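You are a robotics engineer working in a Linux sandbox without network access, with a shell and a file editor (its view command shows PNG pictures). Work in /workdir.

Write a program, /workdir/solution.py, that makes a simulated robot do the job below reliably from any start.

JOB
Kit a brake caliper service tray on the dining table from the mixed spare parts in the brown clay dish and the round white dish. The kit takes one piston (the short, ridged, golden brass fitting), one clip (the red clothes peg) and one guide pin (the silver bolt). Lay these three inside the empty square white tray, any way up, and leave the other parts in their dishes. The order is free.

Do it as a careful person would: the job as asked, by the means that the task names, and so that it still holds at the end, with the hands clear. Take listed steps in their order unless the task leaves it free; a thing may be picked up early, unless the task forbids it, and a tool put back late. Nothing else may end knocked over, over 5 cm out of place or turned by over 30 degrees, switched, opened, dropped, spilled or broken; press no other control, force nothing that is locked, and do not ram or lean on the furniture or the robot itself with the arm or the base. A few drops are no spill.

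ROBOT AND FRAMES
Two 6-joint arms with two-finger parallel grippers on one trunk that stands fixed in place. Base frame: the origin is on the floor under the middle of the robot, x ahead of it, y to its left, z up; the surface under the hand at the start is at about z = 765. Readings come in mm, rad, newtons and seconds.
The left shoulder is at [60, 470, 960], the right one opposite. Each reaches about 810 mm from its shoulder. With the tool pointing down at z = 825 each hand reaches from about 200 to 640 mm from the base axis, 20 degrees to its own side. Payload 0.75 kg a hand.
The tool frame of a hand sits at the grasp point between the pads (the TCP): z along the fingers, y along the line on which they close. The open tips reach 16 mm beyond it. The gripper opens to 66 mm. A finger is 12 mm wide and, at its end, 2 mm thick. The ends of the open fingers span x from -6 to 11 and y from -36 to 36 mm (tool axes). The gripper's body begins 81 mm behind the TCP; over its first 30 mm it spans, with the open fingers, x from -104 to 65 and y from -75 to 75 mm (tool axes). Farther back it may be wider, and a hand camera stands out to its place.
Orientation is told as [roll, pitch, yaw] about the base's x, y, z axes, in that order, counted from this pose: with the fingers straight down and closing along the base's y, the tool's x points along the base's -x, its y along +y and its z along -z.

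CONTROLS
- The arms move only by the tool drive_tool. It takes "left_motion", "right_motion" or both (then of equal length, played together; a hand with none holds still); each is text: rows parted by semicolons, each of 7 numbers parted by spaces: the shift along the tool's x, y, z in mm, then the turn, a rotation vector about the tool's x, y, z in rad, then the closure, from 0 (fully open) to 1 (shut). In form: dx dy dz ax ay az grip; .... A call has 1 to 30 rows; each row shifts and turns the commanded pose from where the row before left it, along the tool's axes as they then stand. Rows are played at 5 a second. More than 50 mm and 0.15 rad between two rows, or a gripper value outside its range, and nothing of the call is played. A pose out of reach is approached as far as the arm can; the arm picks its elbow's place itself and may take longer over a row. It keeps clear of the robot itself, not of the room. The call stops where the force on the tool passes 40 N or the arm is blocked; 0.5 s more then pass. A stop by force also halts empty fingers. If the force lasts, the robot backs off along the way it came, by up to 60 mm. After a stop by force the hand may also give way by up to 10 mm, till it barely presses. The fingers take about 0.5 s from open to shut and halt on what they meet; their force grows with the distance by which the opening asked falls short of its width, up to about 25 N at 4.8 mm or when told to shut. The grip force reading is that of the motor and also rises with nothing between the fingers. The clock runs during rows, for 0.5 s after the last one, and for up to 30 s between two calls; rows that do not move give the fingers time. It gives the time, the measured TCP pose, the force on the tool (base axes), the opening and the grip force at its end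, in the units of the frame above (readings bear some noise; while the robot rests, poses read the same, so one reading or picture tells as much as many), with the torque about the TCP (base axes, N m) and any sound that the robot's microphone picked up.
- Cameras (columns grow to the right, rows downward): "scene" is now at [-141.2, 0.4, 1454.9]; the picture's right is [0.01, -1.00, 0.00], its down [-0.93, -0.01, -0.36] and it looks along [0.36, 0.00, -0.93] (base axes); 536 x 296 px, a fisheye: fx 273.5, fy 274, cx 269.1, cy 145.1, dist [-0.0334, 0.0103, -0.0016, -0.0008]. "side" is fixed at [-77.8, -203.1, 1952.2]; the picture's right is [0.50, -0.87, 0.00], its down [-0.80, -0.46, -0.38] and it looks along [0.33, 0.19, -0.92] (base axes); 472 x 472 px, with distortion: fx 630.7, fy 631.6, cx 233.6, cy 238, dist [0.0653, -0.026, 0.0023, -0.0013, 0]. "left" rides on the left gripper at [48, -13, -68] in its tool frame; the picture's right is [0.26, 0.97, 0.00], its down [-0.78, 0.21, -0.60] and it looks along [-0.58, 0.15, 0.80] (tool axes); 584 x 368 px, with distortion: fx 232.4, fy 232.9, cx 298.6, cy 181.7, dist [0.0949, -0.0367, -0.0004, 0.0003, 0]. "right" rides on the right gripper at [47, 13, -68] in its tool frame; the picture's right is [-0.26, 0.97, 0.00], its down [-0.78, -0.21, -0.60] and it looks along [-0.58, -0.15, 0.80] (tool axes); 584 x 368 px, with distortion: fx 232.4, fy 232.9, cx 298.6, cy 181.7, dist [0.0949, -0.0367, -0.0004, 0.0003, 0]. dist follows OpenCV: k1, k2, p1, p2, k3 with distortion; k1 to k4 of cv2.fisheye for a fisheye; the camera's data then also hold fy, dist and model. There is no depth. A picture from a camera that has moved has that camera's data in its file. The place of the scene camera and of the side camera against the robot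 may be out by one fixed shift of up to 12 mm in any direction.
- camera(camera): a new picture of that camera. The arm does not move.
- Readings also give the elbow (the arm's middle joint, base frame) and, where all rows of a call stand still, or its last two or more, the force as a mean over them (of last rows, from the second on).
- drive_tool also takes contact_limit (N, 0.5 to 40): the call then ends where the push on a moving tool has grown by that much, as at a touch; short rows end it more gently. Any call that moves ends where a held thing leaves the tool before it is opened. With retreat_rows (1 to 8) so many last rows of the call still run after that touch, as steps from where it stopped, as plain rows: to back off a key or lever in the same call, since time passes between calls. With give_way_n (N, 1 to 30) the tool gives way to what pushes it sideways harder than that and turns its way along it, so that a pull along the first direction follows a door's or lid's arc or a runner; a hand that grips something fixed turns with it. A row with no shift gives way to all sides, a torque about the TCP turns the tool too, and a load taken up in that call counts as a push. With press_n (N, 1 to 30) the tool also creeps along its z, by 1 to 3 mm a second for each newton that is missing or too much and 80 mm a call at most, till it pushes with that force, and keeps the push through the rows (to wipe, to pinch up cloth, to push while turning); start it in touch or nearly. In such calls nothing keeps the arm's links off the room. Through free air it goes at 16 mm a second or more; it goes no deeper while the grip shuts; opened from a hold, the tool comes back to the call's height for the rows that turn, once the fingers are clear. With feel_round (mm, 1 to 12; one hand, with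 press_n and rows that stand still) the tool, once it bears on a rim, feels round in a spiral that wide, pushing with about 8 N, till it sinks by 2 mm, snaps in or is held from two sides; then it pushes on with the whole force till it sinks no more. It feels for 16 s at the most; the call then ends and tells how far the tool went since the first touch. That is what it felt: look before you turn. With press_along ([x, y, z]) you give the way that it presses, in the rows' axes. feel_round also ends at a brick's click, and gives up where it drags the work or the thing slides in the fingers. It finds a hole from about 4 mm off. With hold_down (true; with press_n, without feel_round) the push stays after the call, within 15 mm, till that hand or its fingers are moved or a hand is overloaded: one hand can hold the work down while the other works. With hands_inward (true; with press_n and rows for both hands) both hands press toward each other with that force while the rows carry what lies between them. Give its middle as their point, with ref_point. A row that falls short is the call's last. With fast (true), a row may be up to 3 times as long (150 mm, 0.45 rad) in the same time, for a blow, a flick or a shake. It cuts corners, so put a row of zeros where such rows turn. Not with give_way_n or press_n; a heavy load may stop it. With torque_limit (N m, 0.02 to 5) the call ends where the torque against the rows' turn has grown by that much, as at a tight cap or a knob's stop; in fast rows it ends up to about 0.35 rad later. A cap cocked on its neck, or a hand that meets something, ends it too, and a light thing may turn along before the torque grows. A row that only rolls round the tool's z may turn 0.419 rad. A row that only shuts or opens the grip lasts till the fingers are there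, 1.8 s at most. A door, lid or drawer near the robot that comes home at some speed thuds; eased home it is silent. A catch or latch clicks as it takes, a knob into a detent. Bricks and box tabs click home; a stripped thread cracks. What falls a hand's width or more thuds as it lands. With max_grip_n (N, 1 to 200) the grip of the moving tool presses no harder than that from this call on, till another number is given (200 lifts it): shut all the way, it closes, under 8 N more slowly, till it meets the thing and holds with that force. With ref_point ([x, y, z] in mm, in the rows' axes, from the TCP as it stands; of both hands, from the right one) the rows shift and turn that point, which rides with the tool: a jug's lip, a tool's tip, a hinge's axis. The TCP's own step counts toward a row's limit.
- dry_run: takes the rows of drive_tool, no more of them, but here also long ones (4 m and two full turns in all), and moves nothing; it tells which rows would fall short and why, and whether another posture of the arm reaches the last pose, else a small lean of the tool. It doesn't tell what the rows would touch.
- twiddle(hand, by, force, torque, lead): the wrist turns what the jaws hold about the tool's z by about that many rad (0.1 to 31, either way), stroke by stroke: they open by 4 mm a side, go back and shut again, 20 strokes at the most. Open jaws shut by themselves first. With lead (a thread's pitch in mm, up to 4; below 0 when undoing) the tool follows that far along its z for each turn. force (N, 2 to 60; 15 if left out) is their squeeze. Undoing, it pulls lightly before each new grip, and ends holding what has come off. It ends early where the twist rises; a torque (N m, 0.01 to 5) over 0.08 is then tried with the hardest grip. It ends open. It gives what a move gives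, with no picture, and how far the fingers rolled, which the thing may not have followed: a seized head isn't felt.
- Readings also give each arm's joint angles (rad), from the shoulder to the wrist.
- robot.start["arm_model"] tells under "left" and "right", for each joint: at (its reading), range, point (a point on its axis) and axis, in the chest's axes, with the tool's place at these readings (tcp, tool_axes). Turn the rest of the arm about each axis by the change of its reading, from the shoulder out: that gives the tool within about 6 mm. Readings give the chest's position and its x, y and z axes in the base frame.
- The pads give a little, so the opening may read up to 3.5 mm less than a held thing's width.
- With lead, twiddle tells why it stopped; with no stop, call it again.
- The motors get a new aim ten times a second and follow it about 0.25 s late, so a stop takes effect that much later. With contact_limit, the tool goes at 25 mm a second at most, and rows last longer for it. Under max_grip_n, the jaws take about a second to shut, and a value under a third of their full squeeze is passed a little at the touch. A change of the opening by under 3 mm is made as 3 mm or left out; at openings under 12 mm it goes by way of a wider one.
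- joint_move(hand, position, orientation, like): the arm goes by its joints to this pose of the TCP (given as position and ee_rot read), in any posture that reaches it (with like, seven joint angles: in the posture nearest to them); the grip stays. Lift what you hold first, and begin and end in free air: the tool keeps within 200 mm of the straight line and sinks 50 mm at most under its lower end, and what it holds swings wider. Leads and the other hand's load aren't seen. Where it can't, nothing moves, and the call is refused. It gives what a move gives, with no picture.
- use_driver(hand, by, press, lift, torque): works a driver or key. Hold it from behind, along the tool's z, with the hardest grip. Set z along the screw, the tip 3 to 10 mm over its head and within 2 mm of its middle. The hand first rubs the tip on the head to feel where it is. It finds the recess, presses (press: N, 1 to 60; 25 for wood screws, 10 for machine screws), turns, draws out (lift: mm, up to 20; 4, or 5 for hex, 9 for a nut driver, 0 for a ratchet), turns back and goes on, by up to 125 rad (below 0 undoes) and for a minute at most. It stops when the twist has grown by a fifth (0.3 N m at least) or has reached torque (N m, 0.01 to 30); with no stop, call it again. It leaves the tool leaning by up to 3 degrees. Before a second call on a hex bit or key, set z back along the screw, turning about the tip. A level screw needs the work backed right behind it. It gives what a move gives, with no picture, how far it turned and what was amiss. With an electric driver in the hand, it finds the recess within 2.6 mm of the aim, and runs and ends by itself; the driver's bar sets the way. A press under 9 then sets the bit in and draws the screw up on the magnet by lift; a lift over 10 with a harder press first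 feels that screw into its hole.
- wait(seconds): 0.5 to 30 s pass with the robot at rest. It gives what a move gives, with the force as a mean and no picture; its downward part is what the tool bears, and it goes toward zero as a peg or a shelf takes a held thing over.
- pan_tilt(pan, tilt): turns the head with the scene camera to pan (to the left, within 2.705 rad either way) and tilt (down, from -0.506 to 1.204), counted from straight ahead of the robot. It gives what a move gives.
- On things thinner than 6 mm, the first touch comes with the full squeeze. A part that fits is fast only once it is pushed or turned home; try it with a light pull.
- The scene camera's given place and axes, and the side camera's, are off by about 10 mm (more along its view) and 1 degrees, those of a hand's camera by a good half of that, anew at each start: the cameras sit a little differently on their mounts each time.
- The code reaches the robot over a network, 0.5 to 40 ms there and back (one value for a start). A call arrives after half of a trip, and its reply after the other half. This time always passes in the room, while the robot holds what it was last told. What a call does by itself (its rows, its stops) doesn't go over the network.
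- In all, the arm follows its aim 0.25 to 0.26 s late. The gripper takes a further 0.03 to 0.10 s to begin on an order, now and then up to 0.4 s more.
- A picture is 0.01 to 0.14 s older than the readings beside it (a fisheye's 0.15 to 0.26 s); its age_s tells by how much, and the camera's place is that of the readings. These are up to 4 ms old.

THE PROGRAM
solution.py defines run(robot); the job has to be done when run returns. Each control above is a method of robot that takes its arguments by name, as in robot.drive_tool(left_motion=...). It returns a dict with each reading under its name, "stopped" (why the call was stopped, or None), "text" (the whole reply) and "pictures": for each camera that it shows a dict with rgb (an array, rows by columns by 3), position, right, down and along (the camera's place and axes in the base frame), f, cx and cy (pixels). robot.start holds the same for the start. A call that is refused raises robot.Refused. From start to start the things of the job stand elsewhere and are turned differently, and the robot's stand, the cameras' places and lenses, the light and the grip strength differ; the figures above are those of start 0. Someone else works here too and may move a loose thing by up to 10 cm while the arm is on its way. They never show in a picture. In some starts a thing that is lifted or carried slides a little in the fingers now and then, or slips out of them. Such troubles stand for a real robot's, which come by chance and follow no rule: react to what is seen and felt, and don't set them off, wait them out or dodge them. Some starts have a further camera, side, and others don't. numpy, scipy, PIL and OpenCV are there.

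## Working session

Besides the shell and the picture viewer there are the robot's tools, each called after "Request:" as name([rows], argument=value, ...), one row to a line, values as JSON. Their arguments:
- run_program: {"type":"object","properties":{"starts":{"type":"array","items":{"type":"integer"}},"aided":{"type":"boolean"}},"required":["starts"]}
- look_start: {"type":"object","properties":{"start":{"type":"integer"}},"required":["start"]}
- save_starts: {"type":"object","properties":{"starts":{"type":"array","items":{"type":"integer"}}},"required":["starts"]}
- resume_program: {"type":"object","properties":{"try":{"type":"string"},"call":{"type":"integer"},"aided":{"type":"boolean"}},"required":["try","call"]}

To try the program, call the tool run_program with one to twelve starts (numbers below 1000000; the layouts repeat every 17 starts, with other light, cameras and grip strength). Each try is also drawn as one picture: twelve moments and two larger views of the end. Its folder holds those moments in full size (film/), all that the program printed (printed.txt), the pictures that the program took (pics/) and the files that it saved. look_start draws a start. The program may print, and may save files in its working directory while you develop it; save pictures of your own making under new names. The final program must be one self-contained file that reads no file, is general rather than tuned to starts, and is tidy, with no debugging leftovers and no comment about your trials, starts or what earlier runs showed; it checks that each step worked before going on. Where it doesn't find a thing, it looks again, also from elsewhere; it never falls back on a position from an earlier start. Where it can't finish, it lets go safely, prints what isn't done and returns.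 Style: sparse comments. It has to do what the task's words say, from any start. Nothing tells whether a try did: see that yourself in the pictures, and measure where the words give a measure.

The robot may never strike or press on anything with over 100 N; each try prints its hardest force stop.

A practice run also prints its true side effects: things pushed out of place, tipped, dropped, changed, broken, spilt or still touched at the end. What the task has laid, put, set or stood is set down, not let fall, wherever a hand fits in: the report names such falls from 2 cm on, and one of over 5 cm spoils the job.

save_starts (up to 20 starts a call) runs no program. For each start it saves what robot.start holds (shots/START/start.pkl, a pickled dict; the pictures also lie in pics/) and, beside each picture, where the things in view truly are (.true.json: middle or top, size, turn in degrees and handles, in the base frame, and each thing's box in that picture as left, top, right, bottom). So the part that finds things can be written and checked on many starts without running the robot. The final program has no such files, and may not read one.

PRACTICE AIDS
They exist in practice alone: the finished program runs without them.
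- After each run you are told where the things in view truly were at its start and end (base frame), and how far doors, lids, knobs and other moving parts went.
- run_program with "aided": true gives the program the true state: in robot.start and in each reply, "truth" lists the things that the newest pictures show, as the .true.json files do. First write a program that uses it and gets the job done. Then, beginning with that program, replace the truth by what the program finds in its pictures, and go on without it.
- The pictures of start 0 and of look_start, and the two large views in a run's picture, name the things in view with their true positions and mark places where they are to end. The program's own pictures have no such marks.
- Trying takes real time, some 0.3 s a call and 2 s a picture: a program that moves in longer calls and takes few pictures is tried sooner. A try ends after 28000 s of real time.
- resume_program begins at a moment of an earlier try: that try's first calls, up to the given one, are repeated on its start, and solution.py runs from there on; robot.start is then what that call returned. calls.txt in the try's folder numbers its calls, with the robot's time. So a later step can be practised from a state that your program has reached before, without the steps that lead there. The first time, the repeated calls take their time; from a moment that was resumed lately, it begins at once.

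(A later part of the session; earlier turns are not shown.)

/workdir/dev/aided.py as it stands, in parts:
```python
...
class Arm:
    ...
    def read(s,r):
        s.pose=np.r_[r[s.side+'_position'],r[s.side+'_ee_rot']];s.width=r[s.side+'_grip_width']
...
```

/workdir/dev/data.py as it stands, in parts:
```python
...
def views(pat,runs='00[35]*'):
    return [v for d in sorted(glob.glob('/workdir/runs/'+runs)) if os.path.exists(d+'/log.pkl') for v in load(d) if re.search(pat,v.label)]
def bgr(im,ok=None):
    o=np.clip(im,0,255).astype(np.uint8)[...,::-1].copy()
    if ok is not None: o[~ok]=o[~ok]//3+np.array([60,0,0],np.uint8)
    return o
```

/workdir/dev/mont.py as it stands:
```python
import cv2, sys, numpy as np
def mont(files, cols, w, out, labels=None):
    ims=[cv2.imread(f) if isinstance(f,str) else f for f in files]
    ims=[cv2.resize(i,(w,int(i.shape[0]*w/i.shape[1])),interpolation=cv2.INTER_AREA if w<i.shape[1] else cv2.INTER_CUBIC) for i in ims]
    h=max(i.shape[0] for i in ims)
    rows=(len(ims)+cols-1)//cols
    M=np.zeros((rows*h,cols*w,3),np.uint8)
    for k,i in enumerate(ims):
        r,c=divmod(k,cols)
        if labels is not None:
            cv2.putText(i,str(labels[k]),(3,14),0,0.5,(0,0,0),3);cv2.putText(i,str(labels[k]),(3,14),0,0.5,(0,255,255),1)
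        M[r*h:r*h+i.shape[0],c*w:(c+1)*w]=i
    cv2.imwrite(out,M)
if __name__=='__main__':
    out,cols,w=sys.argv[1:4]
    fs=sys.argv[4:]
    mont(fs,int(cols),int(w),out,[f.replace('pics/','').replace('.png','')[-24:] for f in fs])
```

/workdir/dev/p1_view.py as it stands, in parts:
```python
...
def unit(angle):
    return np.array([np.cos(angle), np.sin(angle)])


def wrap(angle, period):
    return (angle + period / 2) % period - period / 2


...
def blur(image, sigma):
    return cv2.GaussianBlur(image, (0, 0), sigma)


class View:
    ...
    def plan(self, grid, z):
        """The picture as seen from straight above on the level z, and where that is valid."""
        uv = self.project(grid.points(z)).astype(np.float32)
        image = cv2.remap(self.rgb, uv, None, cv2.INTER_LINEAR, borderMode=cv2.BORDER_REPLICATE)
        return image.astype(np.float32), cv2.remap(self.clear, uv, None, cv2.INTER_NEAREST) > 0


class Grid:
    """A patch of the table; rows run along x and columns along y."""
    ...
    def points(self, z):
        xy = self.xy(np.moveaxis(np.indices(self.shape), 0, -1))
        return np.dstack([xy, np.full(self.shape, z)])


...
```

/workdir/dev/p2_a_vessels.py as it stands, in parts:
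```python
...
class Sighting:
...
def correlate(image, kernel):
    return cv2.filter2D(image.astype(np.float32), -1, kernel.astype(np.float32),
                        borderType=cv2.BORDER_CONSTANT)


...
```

View /workdir/dev/m.png

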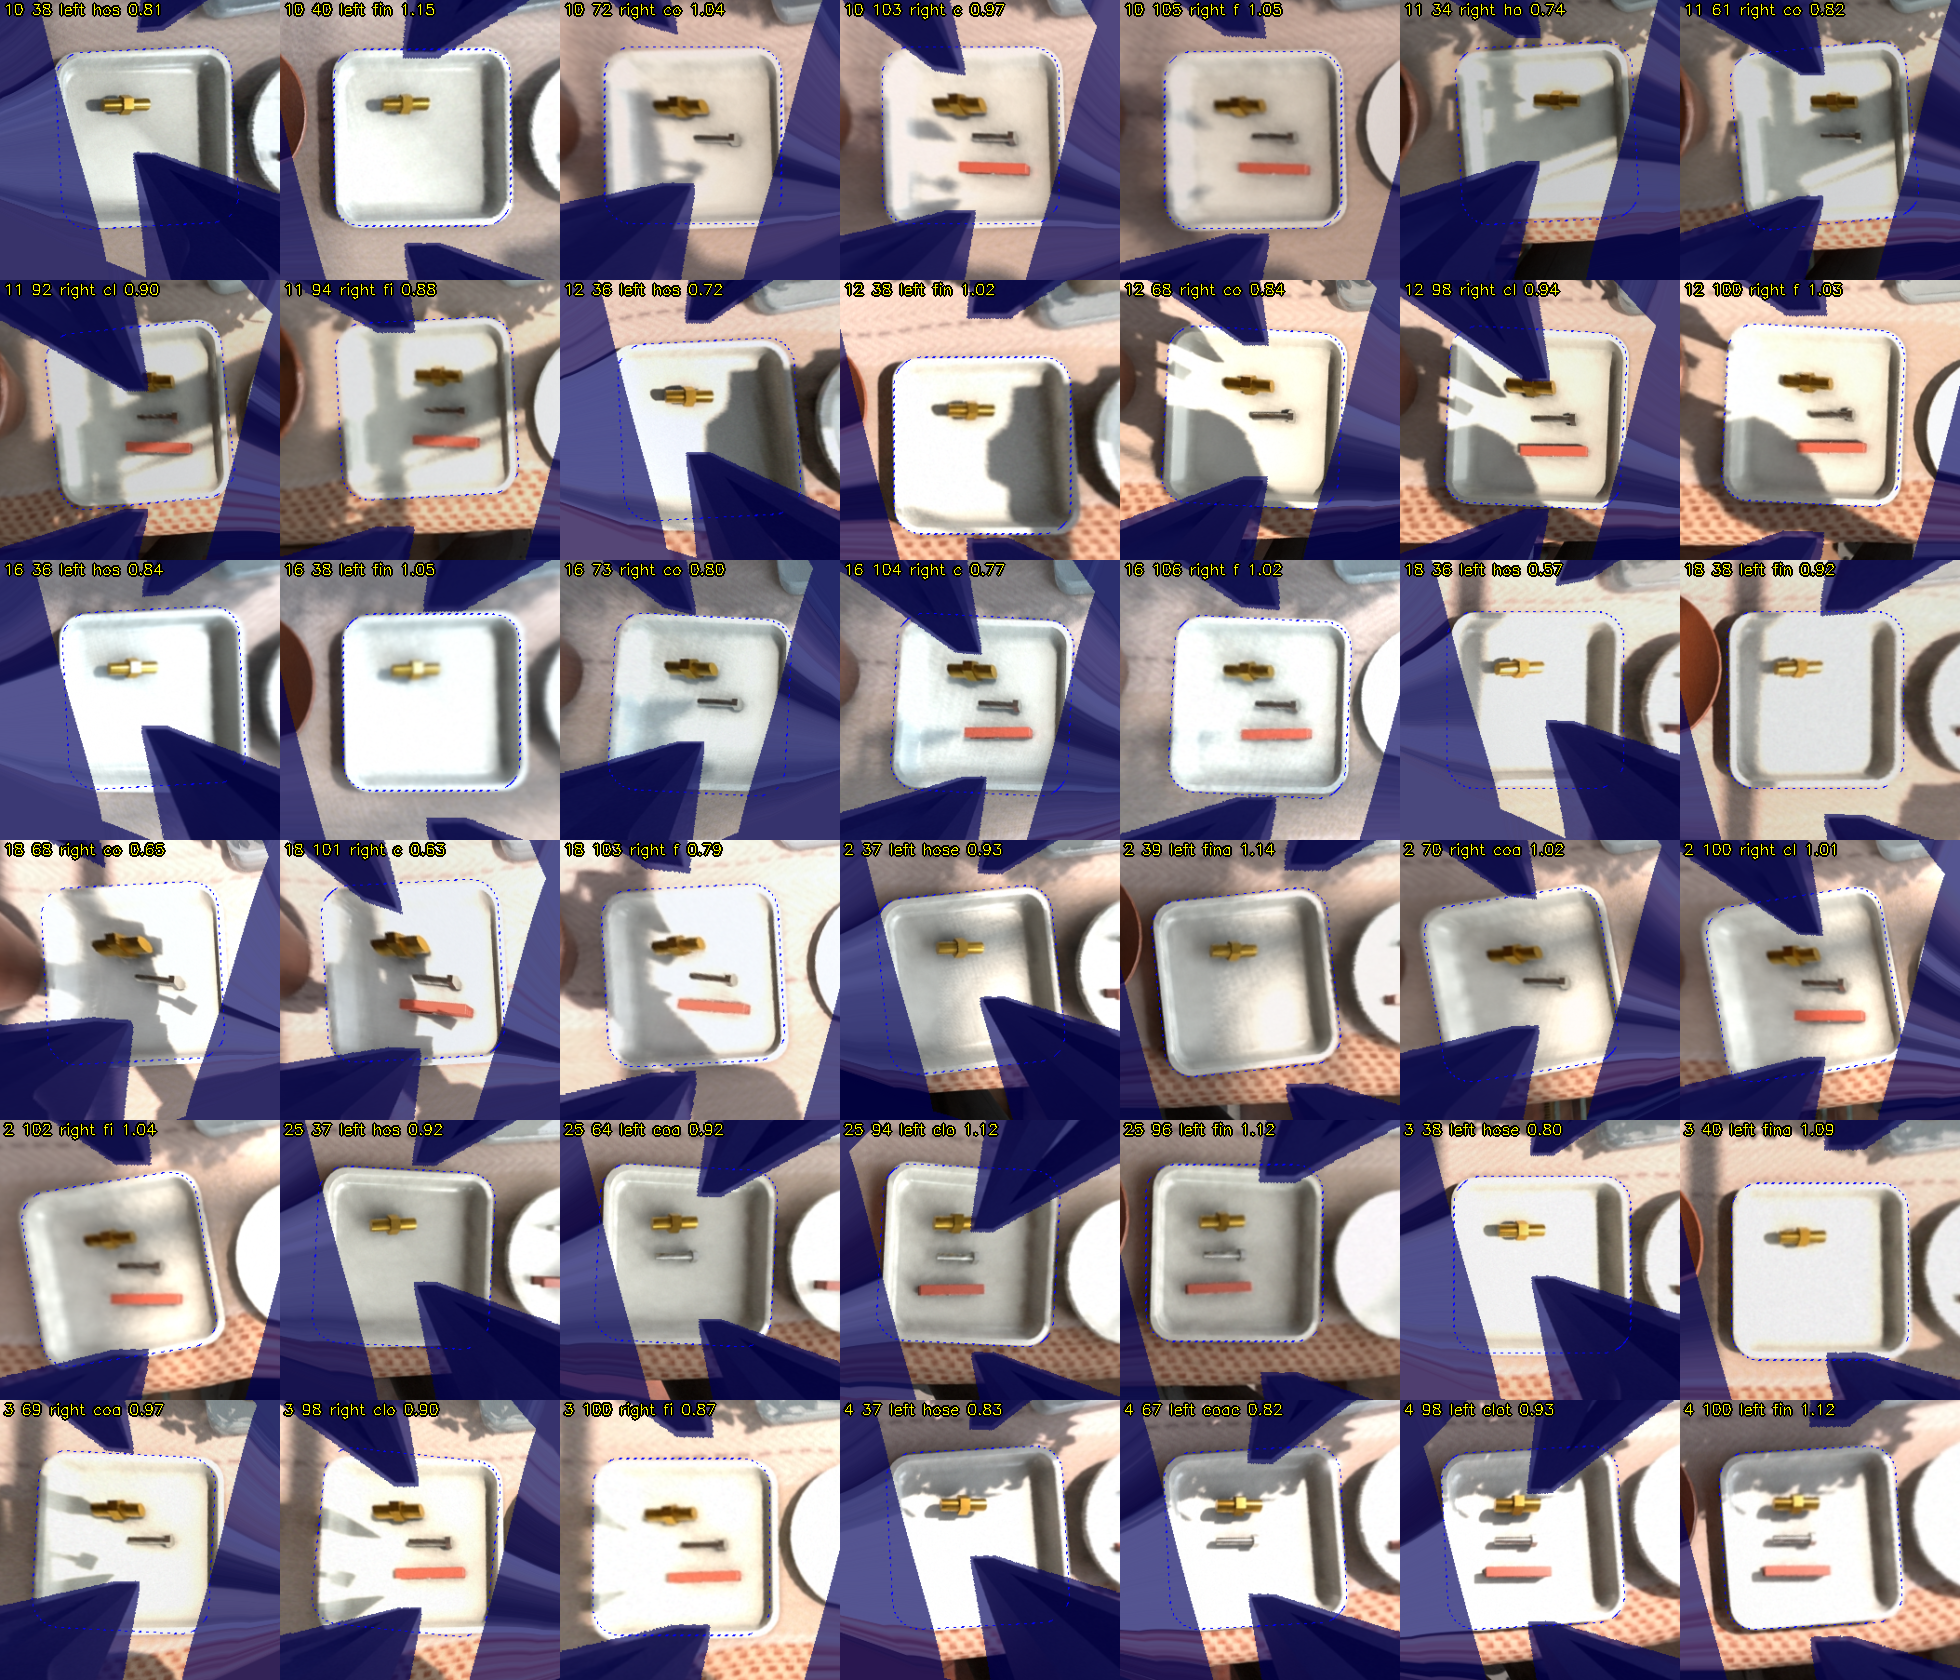

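```bash
cd /workdir/dev; cat > crops.py <<'E'
exec(open('/workdir/dev/data.py').read())
pat,n=sys.argv[1:3]
ims=[];lab=[]
for v in views(pat,sys.argv[3] if len(sys.argv)>3 else '00[35]*'):
    k=[k for k in v.truth if n in k and 'jaw' not in k][0]
    t=np.array(v.truth[k]['centre'][:2])
    g=Grid(t,(45,70),.7);im=bgr(*v.plan(g,778))
    ims.append(im[::-1,::-1].copy());lab.append(v.label[4:12])
mont(ims[:81],9,200,'m.png',lab)
E
python crops.py '(left|right) coach bolt (240|110|40|after)' bolt
```

```text
(no output)
```

View /workdir/dev/m.png

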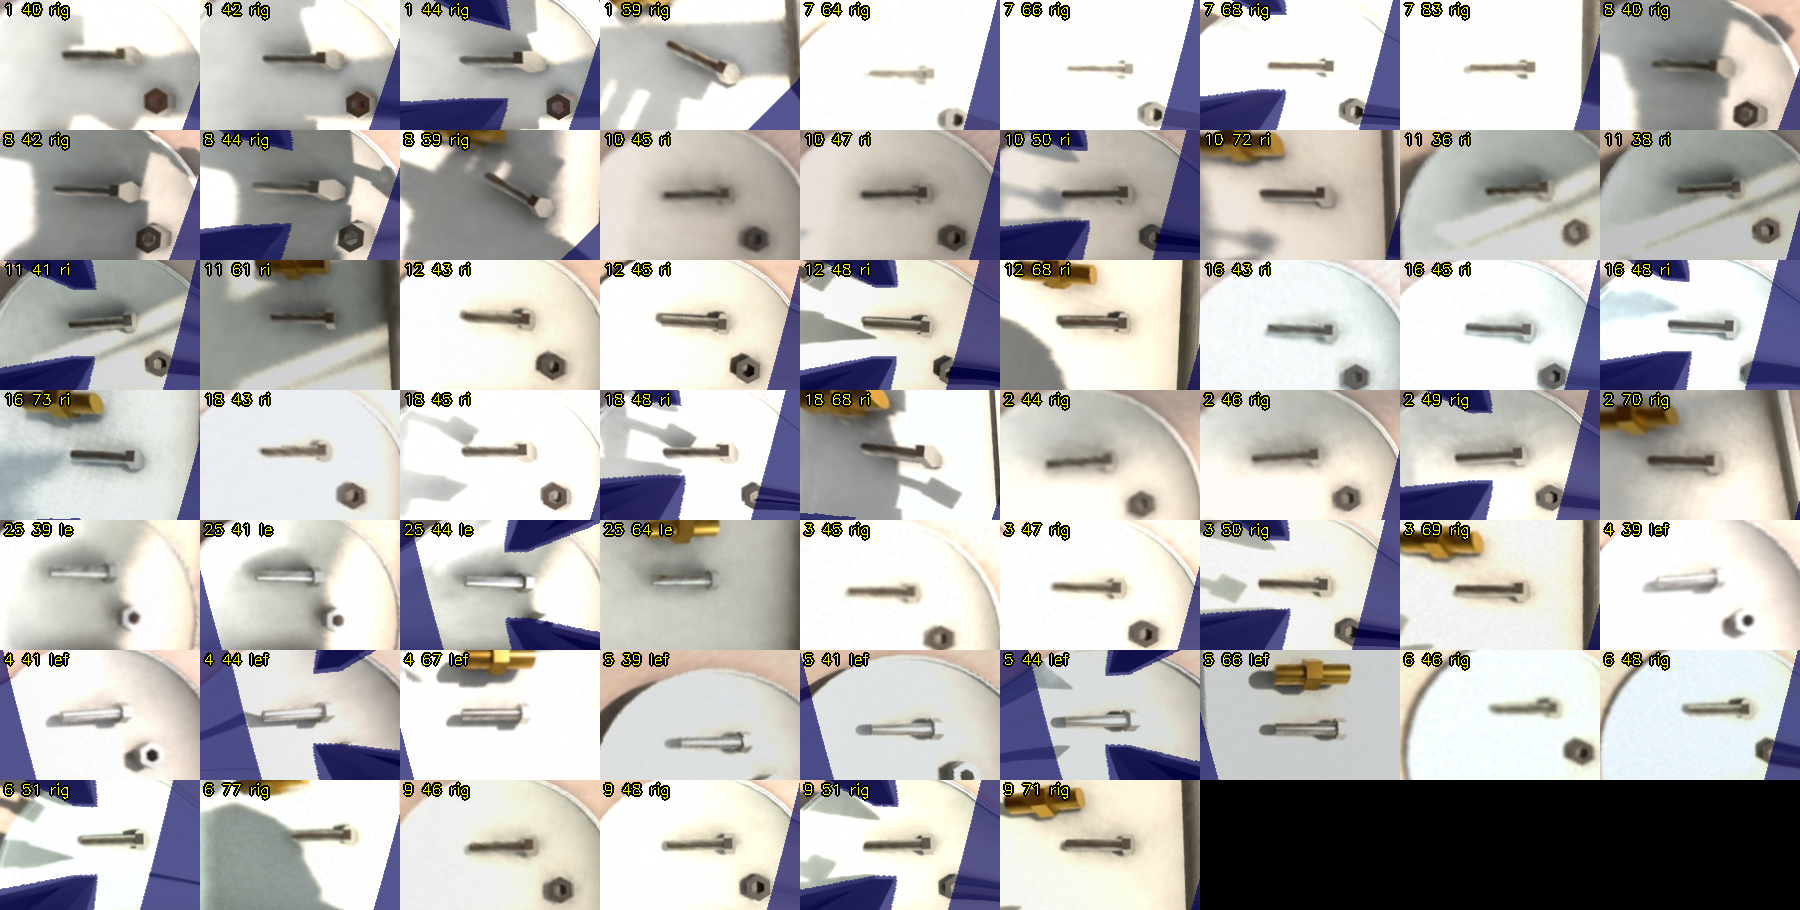

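```bash
cd /workdir/dev; cat > p2_b_parts.py <<'E'


def ramp(values, low, high):
    return np.clip((values - low) / (high - low), 0, 1)


def disk(size):
    return cv2.getStructuringElement(cv2.MORPH_ELLIPSE, (size, size))


def brass(image):
    red, green, blue = np.moveaxis(blur(image, 1), 2, 0)
    yellow = (np.minimum(green, 3 * red - 2 * green) - 0.42 * red - 0.58 * blue) / (red + 20)
    return ramp(yellow, 0.01, 0.07) * ramp((red - blue) / (red + 20), 0.12, 0.3)


def scarlet(image):
    red, green, blue = np.moveaxis(blur(image, 1), 2, 0)
    return ramp((red - green - 0.8 * np.abs(green - blue)) / (red + 20), 0.08, 0.22)


def steel(image):
    """Thin dark streaks away from anything coloured; a glint between two of them counts too."""
    light = np.log(blur(image.mean(2), 0.7) + 20)
    streaks = cv2.morphologyEx(light, cv2.MORPH_BLACKHAT, disk(13))
    streaks = cv2.morphologyEx(np.tanh(np.maximum(streaks - 0.02, 0) / 0.2), cv2.MORPH_CLOSE, disk(7))
    coloured = np.maximum(brass(image), scarlet(image))
    coloured = cv2.dilate(cv2.morphologyEx(coloured, cv2.MORPH_OPEN, disk(7)), disk(13))
    return streaks * (1 - coloured)


@dataclass(frozen=True)
class Part:
    name: str
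    dish: Vessel
    looks: object
    length: float
    seen_width: float
    width: float
    height: float


PISTON = Part("piston", CLAY_DISH, brass, 48, 16, 21.0, 22)
PIN = Part("guide pin", WHITE_DISH, steel, 44, 7, 13.0, 14)
CLIP = Part("clip", WHITE_DISH, scarlet, 72, 12, 10.5, 16)


def part_scores(view, part, grid, turns):
    """How well a bar of the part's size is filled with its look, and its surroundings are not."""
    image, valid = view.plan(grid, FLOOR + 0.6 * part.height)
    evidence = part.looks(image) * valid
    half, wide = part.length / 2, part.seen_width / 2
    offsets = Grid([0, 0], half + 22, grid.cell).points(0)[..., :2]
    scores = []
    for turn in turns:
        along, across = offsets @ unit(turn), offsets @ unit(turn + np.pi / 2)

        def mean(start, end, near, far):
            box = (np.clip(np.minimum(along - start, end - along) / 3 + 0.5, 0, 1)
                   * np.clip(np.minimum(across - near, far - across) / 3 + 0.5, 0, 1))
            return correlate(evidence, box / box.sum())

        cuts = np.linspace(-half, half, 4)
        thirds = np.array([mean(a, b, -wide, wide) for a, b in zip(cuts, cuts[1:])])
        flanks = mean(-half, half, wide + 2, wide + 9) + mean(-half, half, -wide - 9, -wide - 2)
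        ends = mean(half + 2, half + 18, -wide, wide) + mean(-half - 18, -half - 2, -wide, wide)
        scores.append((thirds.mean(0) + thirds.min(0)) / 2 - 0.5 * flanks - 0.4 * ends)
    return np.array(scores)
E
cat > tp.py <<'E'
exec(open('/workdir/dev/data.py').read())
import time
PN={'hose coupling':PISTON,'coach bolt':PIN,'clothes peg':CLIP}
def evp(v,n,half=110):
    part=PN[n];t=np.array(v.truth[n]['centre'][:2])
    grid=Grid(t,half+50,1.);turns=np.radians(np.arange(0,180,6))
    S=part_scores(v,part,grid,turns);P=grid.points(0)[...,:2]
    S[:,np.any(np.abs(P-t)>half,axis=2)]=-1
    s=S.max(0);d=np.linalg.norm(P-t,axis=2)
    i=np.unravel_index(np.argmax(np.where(d<35,s,-9)),s.shape)
    d2=np.linalg.norm(P-P[i],axis=2)
    j=np.unravel_index(np.argmax(np.where(d2>part.length/2+3,s,-9)),s.shape)
    return s[i],P[i]-t,np.degrees(turns[S[:,i[0],i[1]].argmax()]),s[j],P[j]-t,np.degrees(turns[S[:,j[0],j[1]].argmax()])
if __name__=='__main__':
    pat,n=sys.argv[1:3];n=[k for k in PN if n in k][0];part=PN[n]
    R=[]
    for v in views(pat,sys.argv[3] if len(sys.argv)>3 else '00[35]*'):
        t=np.array(v.truth[n]['centre'][:2]);t0=time.time()
        a,e,tu,b,e2,tu2=evp(v,n);dt=time.time()-t0
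        g=Grid(t,130,1);I,ok=v.plan(g,FLOOR+.6*part.height);im=bgr(I,ok);E=bgr(np.dstack([part.looks(I)*255]*3),ok)
        for c,u,col in((e,tu,(0,255,0)),(e2,tu2,(0,0,255))):
            for k in(-1,1):
                p=(c+130+k*unit(np.radians(u))*part.length/2)[::-1];cv2.circle(E,tuple(int(x) for x in p),2,col,-1);cv2.circle(im,tuple(int(x) for x in p),2,col,-1)
        R.append((a-b,a,b,e,wrap(tu-v.truth[n]['yaw'],180),v.label,np.hstack([im[::-1,::-1],E[::-1,::-1]])))
    R.sort(key=lambda r:r[0])
    print(len(R),'time',dt,'true',np.percentile([r[1] for r in R],[0,5,25,50]),'false',np.percentile([r[2] for r in R],[50,75,95,100]),'yaw',np.percentile([abs(r[4]) for r in R],[50,90,100]))
    mont([r[-1] for r in R[:16]],4,480,'m.png',[f'{r[5][4:12]} {r[5][-5:]} {r[1]:.2f} vs {r[2]:.2f}' for r in R[:16]])
E
python tp.py '(left|right) coach bolt (240|110|40|after)' bolt
```

```text
60 time 1.3376379013061523 true [0.3  0.43 0.59 0.72] false [0.43 0.53 0.65 0.69] yaw [ 0.  6. 18.]
```

View /workdir/dev/m.png

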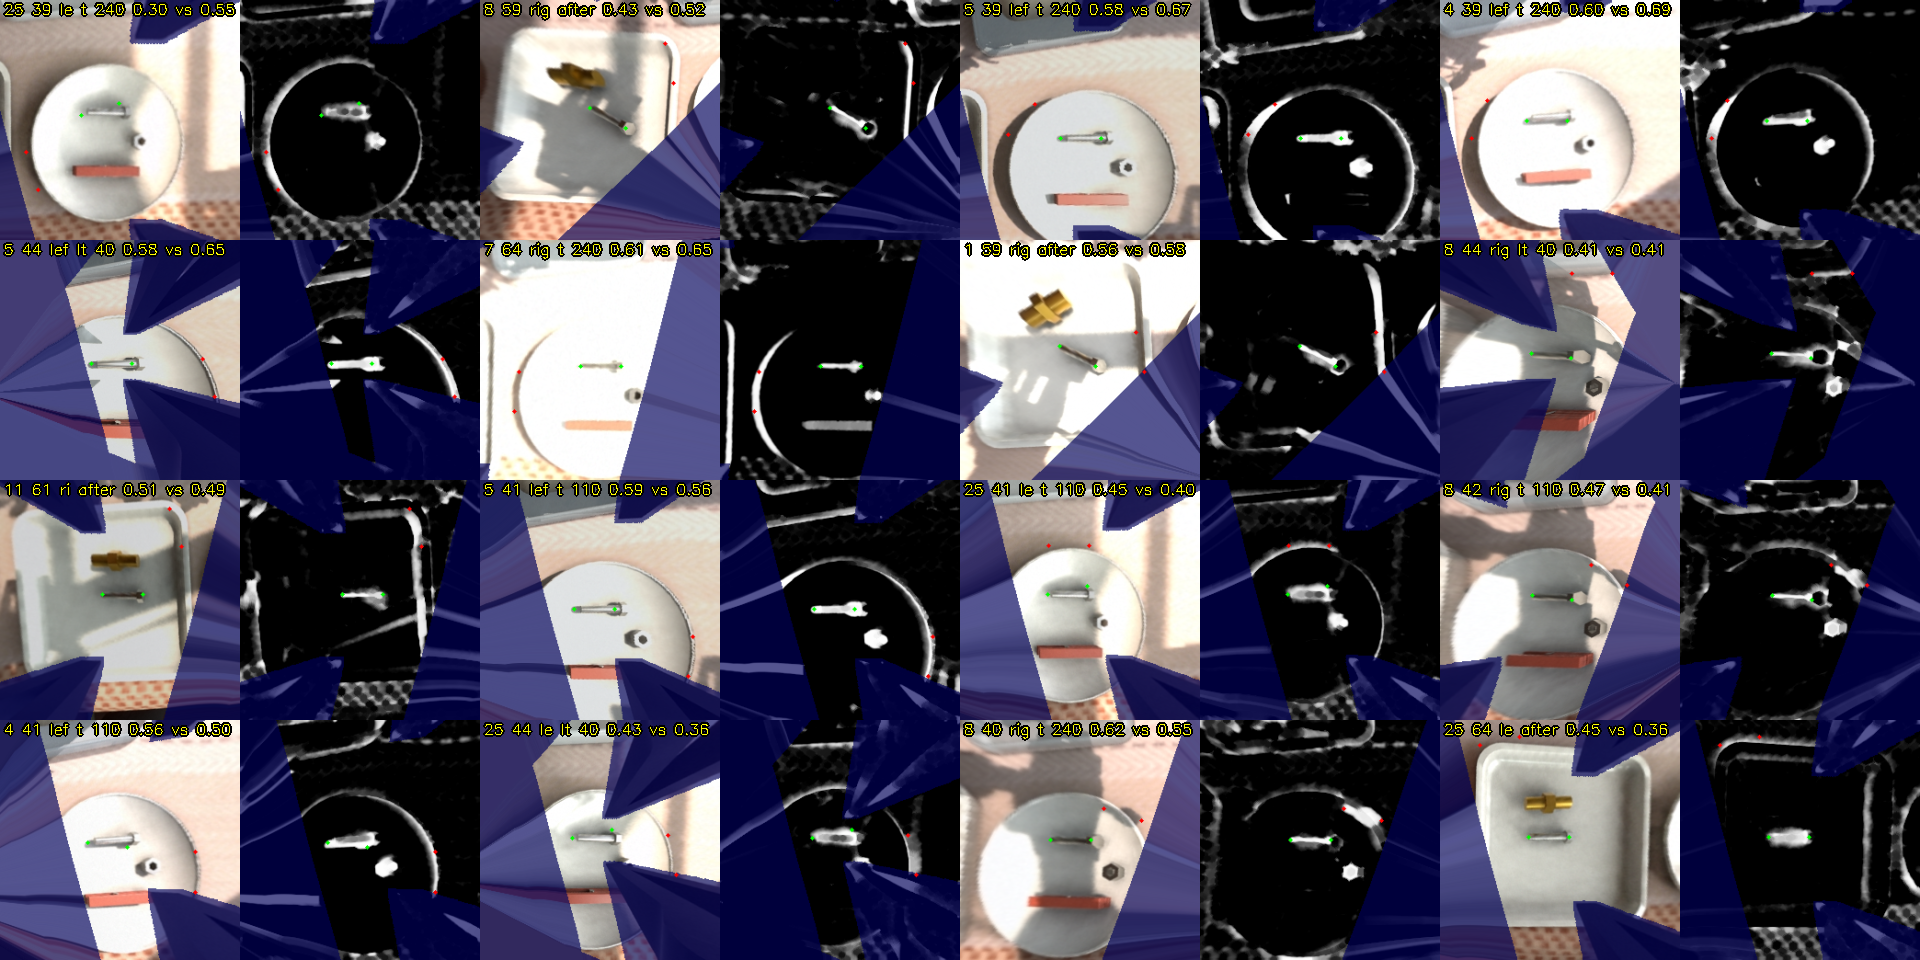

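```bash
cd /workdir/dev; python tp.py '(left|right) (clothes peg (240|110|40|after)|coach bolt 240)' peg; cp m.png m2.png;  python tp.py '(left|right) (hose coupling (240|110|40)|final tray)' hose
```

```text
83 time 1.2969262599945068 true [0.06 0.56 0.8  0.87] false [0.13 0.18 0.31 0.54] yaw [1. 5. 6.]
77 time 1.09969162940979 true [0.   0.33 0.56 0.64] false [0.06 0.07 0.11 0.26] yaw [ 5. 12. 72.]
```

View /workdir/dev/m2.png

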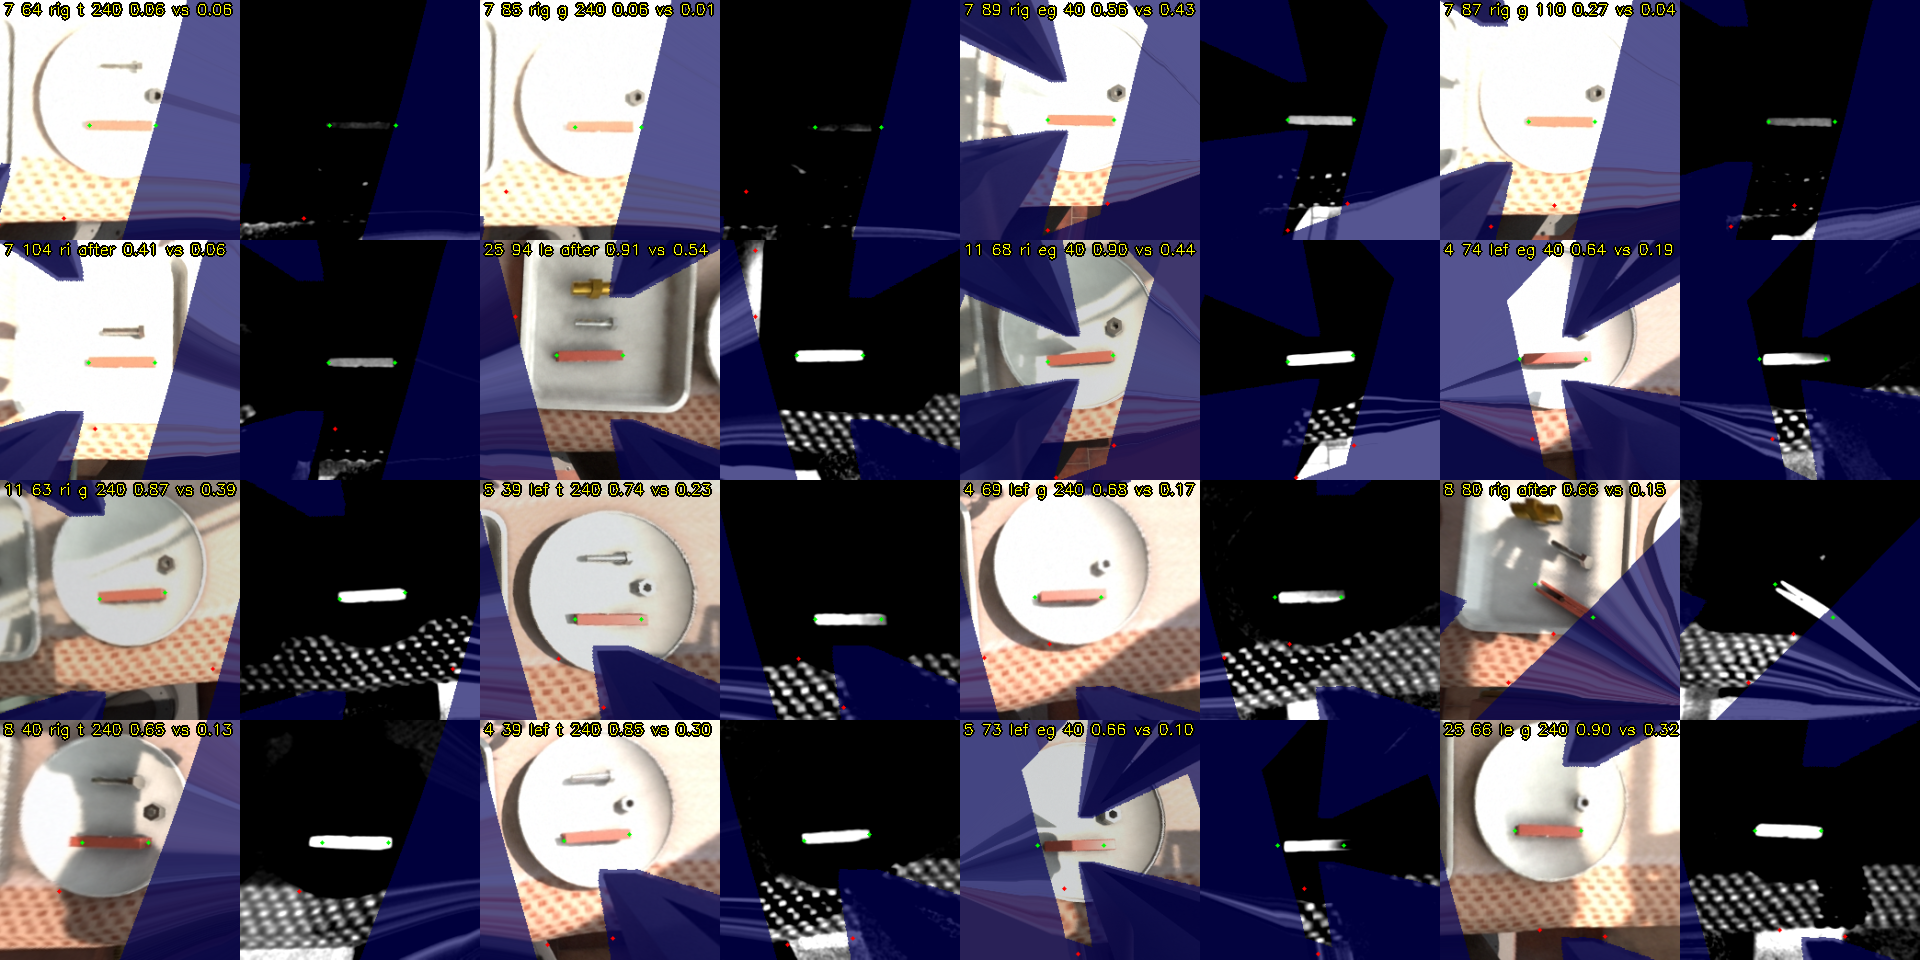

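View /workdir/dev/m.png

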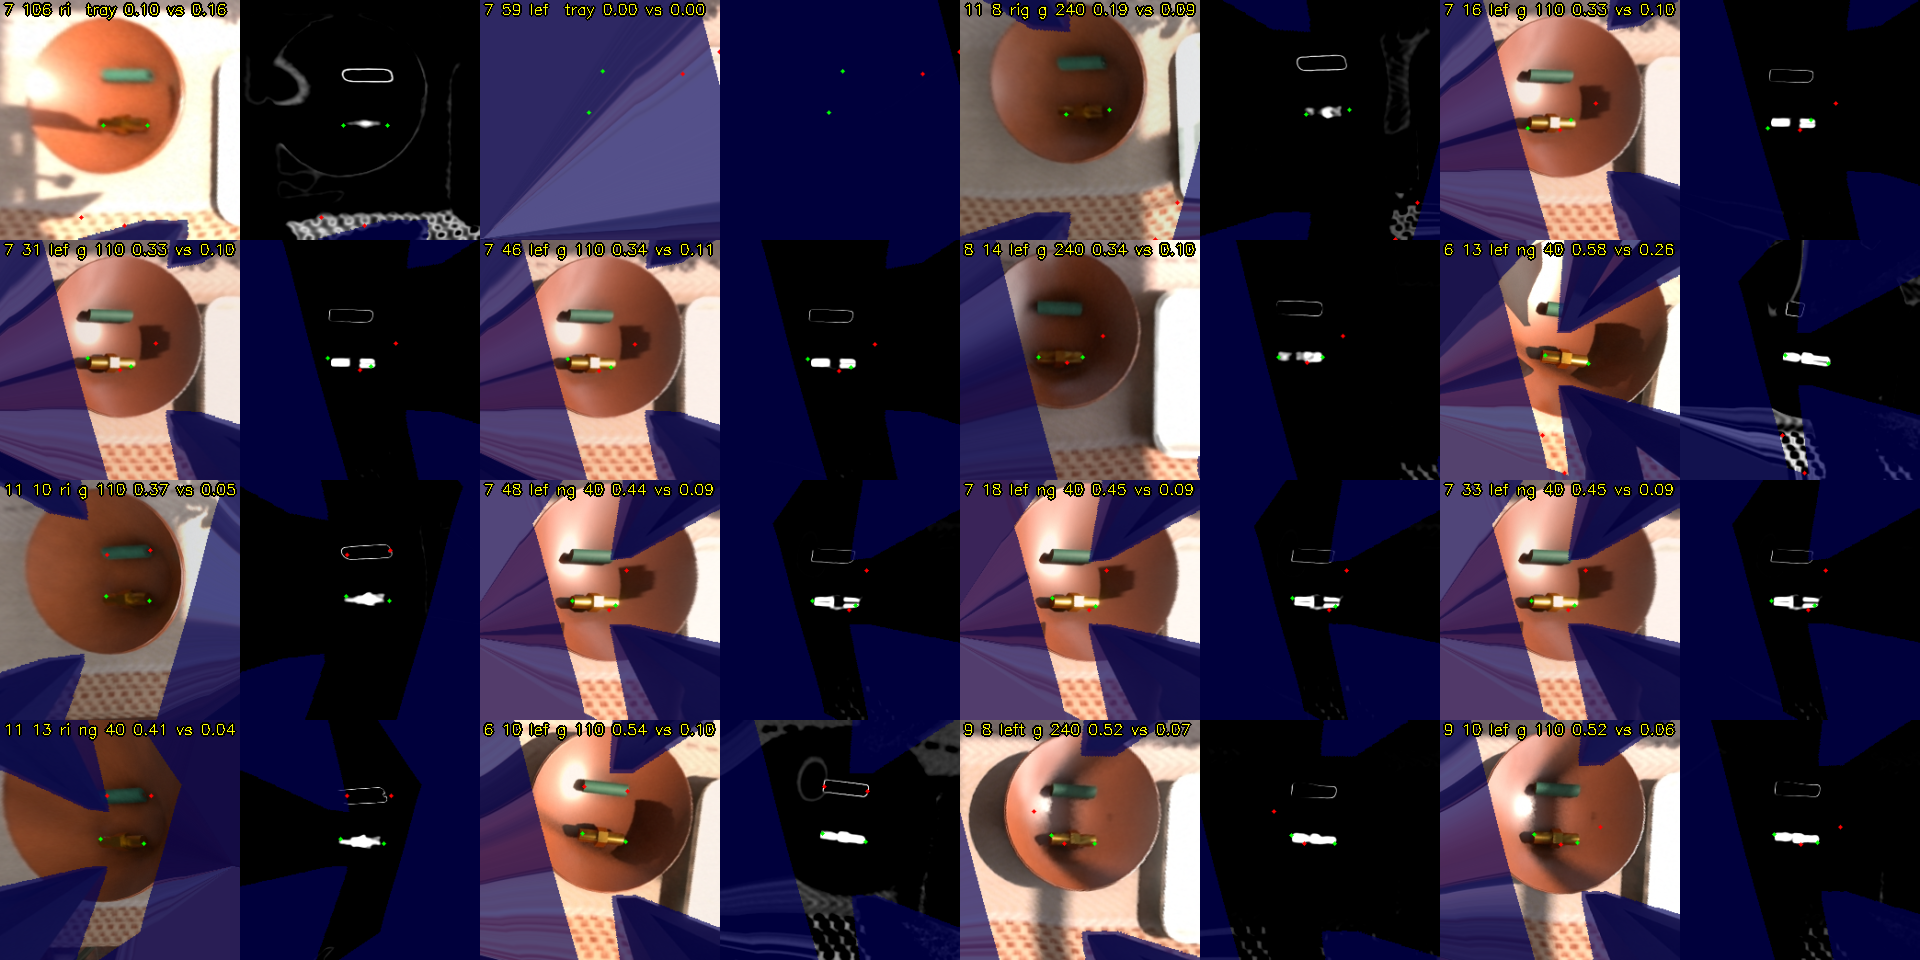

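```bash
cd /workdir/dev; cat > p2_b_parts.py <<'E'


def ramp(values, low, high):
    return np.clip((values - low) / (high - low), 0, 1)


def morph(image, operation, size):
    disk = cv2.getStructuringElement(cv2.MORPH_ELLIPSE, (size, size))
    return cv2.morphologyEx(image.astype(np.float32), operation, disk)


def above_background(values):
    background = ndimage.median_filter(values[::4, ::4], 15)
    return values - cv2.resize(background, values.shape[::-1])


def brass(image):
    red, green, blue = np.moveaxis(blur(image, 1), 2, 0)
    yellow = ramp(above_background((green - 0.38 * red - 0.62 * blue) / (red + 20)), 0.025, 0.07)
    yellow *= ramp((red - blue) / (red + 20), 0.15, 0.35)
    yellow *= 1 - morph((green > 1.1 * red + 3) & (green > blue), cv2.MORPH_DILATE, 9)
    return np.maximum(yellow, 0.8 * morph(morph(yellow, cv2.MORPH_OPEN, 3), cv2.MORPH_CLOSE, 25))


def scarlet(image):
    red, green, blue = np.moveaxis(blur(image, 1), 2, 0)
    hue = (green - blue) / np.maximum(red - blue, 1)
    return ramp(above_background((red - green) / (red + 20)), 0.05, 0.18) * ramp(hue, 0.6, 0.45)


def steel(image):
    """Thin dark streaks away from anything coloured; a glint between two of them counts too."""
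    image = blur(image, 0.7)
    streaks = morph(np.log(image.mean(2) + 20), cv2.MORPH_BLACKHAT, 13)
    streaks = morph(np.tanh(np.maximum(streaks - 0.02, 0) / 0.2), cv2.MORPH_CLOSE, 9)
    coloured = np.maximum(ramp(np.ptp(image, axis=2), 50, 70), np.maximum(brass(image), scarlet(image)))
    return streaks * (1 - morph(morph(coloured, cv2.MORPH_OPEN, 9), cv2.MORPH_DILATE, 15))


@dataclass(frozen=True)
class Part:
    name: str
    dish: Vessel
    looks: object
    length: float
    seen_width: float
    width: float
    height: float


PISTON = Part("piston", CLAY_DISH, brass, 48, 14, 21.0, 22)
PIN = Part("guide pin", WHITE_DISH, steel, 44, 7, 13.0, 14)
CLIP = Part("clip", WHITE_DISH, scarlet, 72, 11, 10.5, 16)


def box(offsets, turn, start, end, near, far):
    along, across = offsets @ unit(turn), offsets @ unit(turn + np.pi / 2)
    return (ramp(np.minimum(along - start, end - along), -1.5, 1.5)
            * ramp(np.minimum(across - near, far - across), -1.5, 1.5))


def bar_scores(evidence, valid, part, turns):
    """How well a bar of the part's size is filled, and its surroundings are not; 2 mm cells."""
    around = np.where(valid, evidence, 0.3)[::2, ::2]
    spread = morph(around, cv2.MORPH_DILATE, 5)
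    half, wide = part.length / 2, part.seen_width / 2
    offsets = Grid([0, 0], half + 24, 2).points(0)[..., :2]
    cuts = np.linspace(-half, half, 4)

    def mean(values, *bounds):
        weights = box(offsets, *bounds)
        return correlate(values, weights / weights.sum())

    scores = []
    for turn in turns:
        thirds = [mean(evidence[::2, ::2], turn, a, b, -wide, wide) for a, b in zip(cuts, cuts[1:])]
        score = (np.mean(thirds, 0) + np.min(thirds, 0)) / 2
        for way in (turn, turn + np.pi):
            score -= 0.6 * mean(around, way, -half, half, wide + 4, wide + 11)
            score -= 0.4 * mean(spread, way, half + 10, half + 20, -wide, wide)
        scores.append(score)
    return np.array(scores)


def find_part(view, part, middle, half, allowed=None):
    """The best match for the part around middle, centred on its own patch."""
    grid = Grid(middle, half + 60, 1.0)
    image, valid = view.plan(grid, FLOOR + 0.6 * part.height)
    evidence = part.looks(image) * valid
    places = grid.points(0)[..., :2]
    turns = np.radians(np.arange(0, 180, 7.5))
    scores = bar_scores(evidence, valid, part, turns)
    scores[:, np.linalg.norm(places[::2, ::2] - middle[:2], axis=2) > half] = -1
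    if allowed:
        scores[:, ~allowed(places[::2, ::2])] = -1
    turn, row, column = np.unravel_index(np.argmax(scores), scores.shape)
    xy, turn = places[2 * row, 2 * column], turns[turn]
    long, wide = part.length / 2 + 8, part.seen_width / 2 + 6
    for _ in range(3):
        weights = evidence * box(places - xy, turn, -long, long, -wide, wide) + 1e-12
        xy = np.tensordot(weights, places) / weights.sum()
        turn = np.angle(np.sum(weights * ((places - xy) @ [1, 1j]) ** 2)) / 2
    return Sighting(xy, turn, scores.max())
E
python - <<'E'
s=open('/workdir/dev/tp.py').read()
a=s.index('def evp');b=s.index('if __name__')
s=s[:a]+'''def evp(v,n,half=110):
    part=PN[n];t=np.array(v.truth[n]['centre'][:2])
    A=find_part(v,part,t,35);B=find_part(v,part,t,half,lambda p:np.linalg.norm(p-A.xy,axis=-1)>part.length/2+3)
    return A.score,A.xy-t,np.degrees(A.turn),B.score,B.xy-t,np.degrees(B.turn)
'''+s[b:]
s=s.replace("    R.sort(","    pickle.dump([r[:6] for r in R],open('res_'+n[:2]+'.pkl','wb'))\n    R.sort(").replace("R[:16]],4,480,'m.png'","R[:12]],4,480,'m_'+n[:2]+'.png'").replace('R[:16]','R[:12]')
open('/workdir/dev/tp.py','w').write(s)
E
python tp.py '(left|right) (clothes peg (240|110|40|after)|coach bolt 240)' peg &  python tp.py '(left|right) (hose coupling (240|110|40)|final tray)' hose; wait; python tp.py '(left|right) coach bolt (240|110|40|after)' bolt; python -c "
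import cv2,numpy as np
cv2.imwrite('m.png',np.vstack([cv2.imread('m_%s.png'%k)[:h] for k,h in (('cl',480),('ho',480),('co',720))]))"
```

```text
77 time 0.5599133968353271 true [-0.6   0.73  0.83  0.87] false [0.05 0.07 0.09 0.17] yaw [ 2.18  5.42 84.26]
83 time 0.5953183174133301 true [0.55 0.7  0.83 0.93] false [0.08 0.14 0.22 0.27] yaw [1.71 3.56 4.25]
60 time 0.5848081111907959 true [0.26 0.47 0.61 0.76] false [0.28 0.39 0.5  0.69] yaw [ 2.62  6.22 83.23]
```

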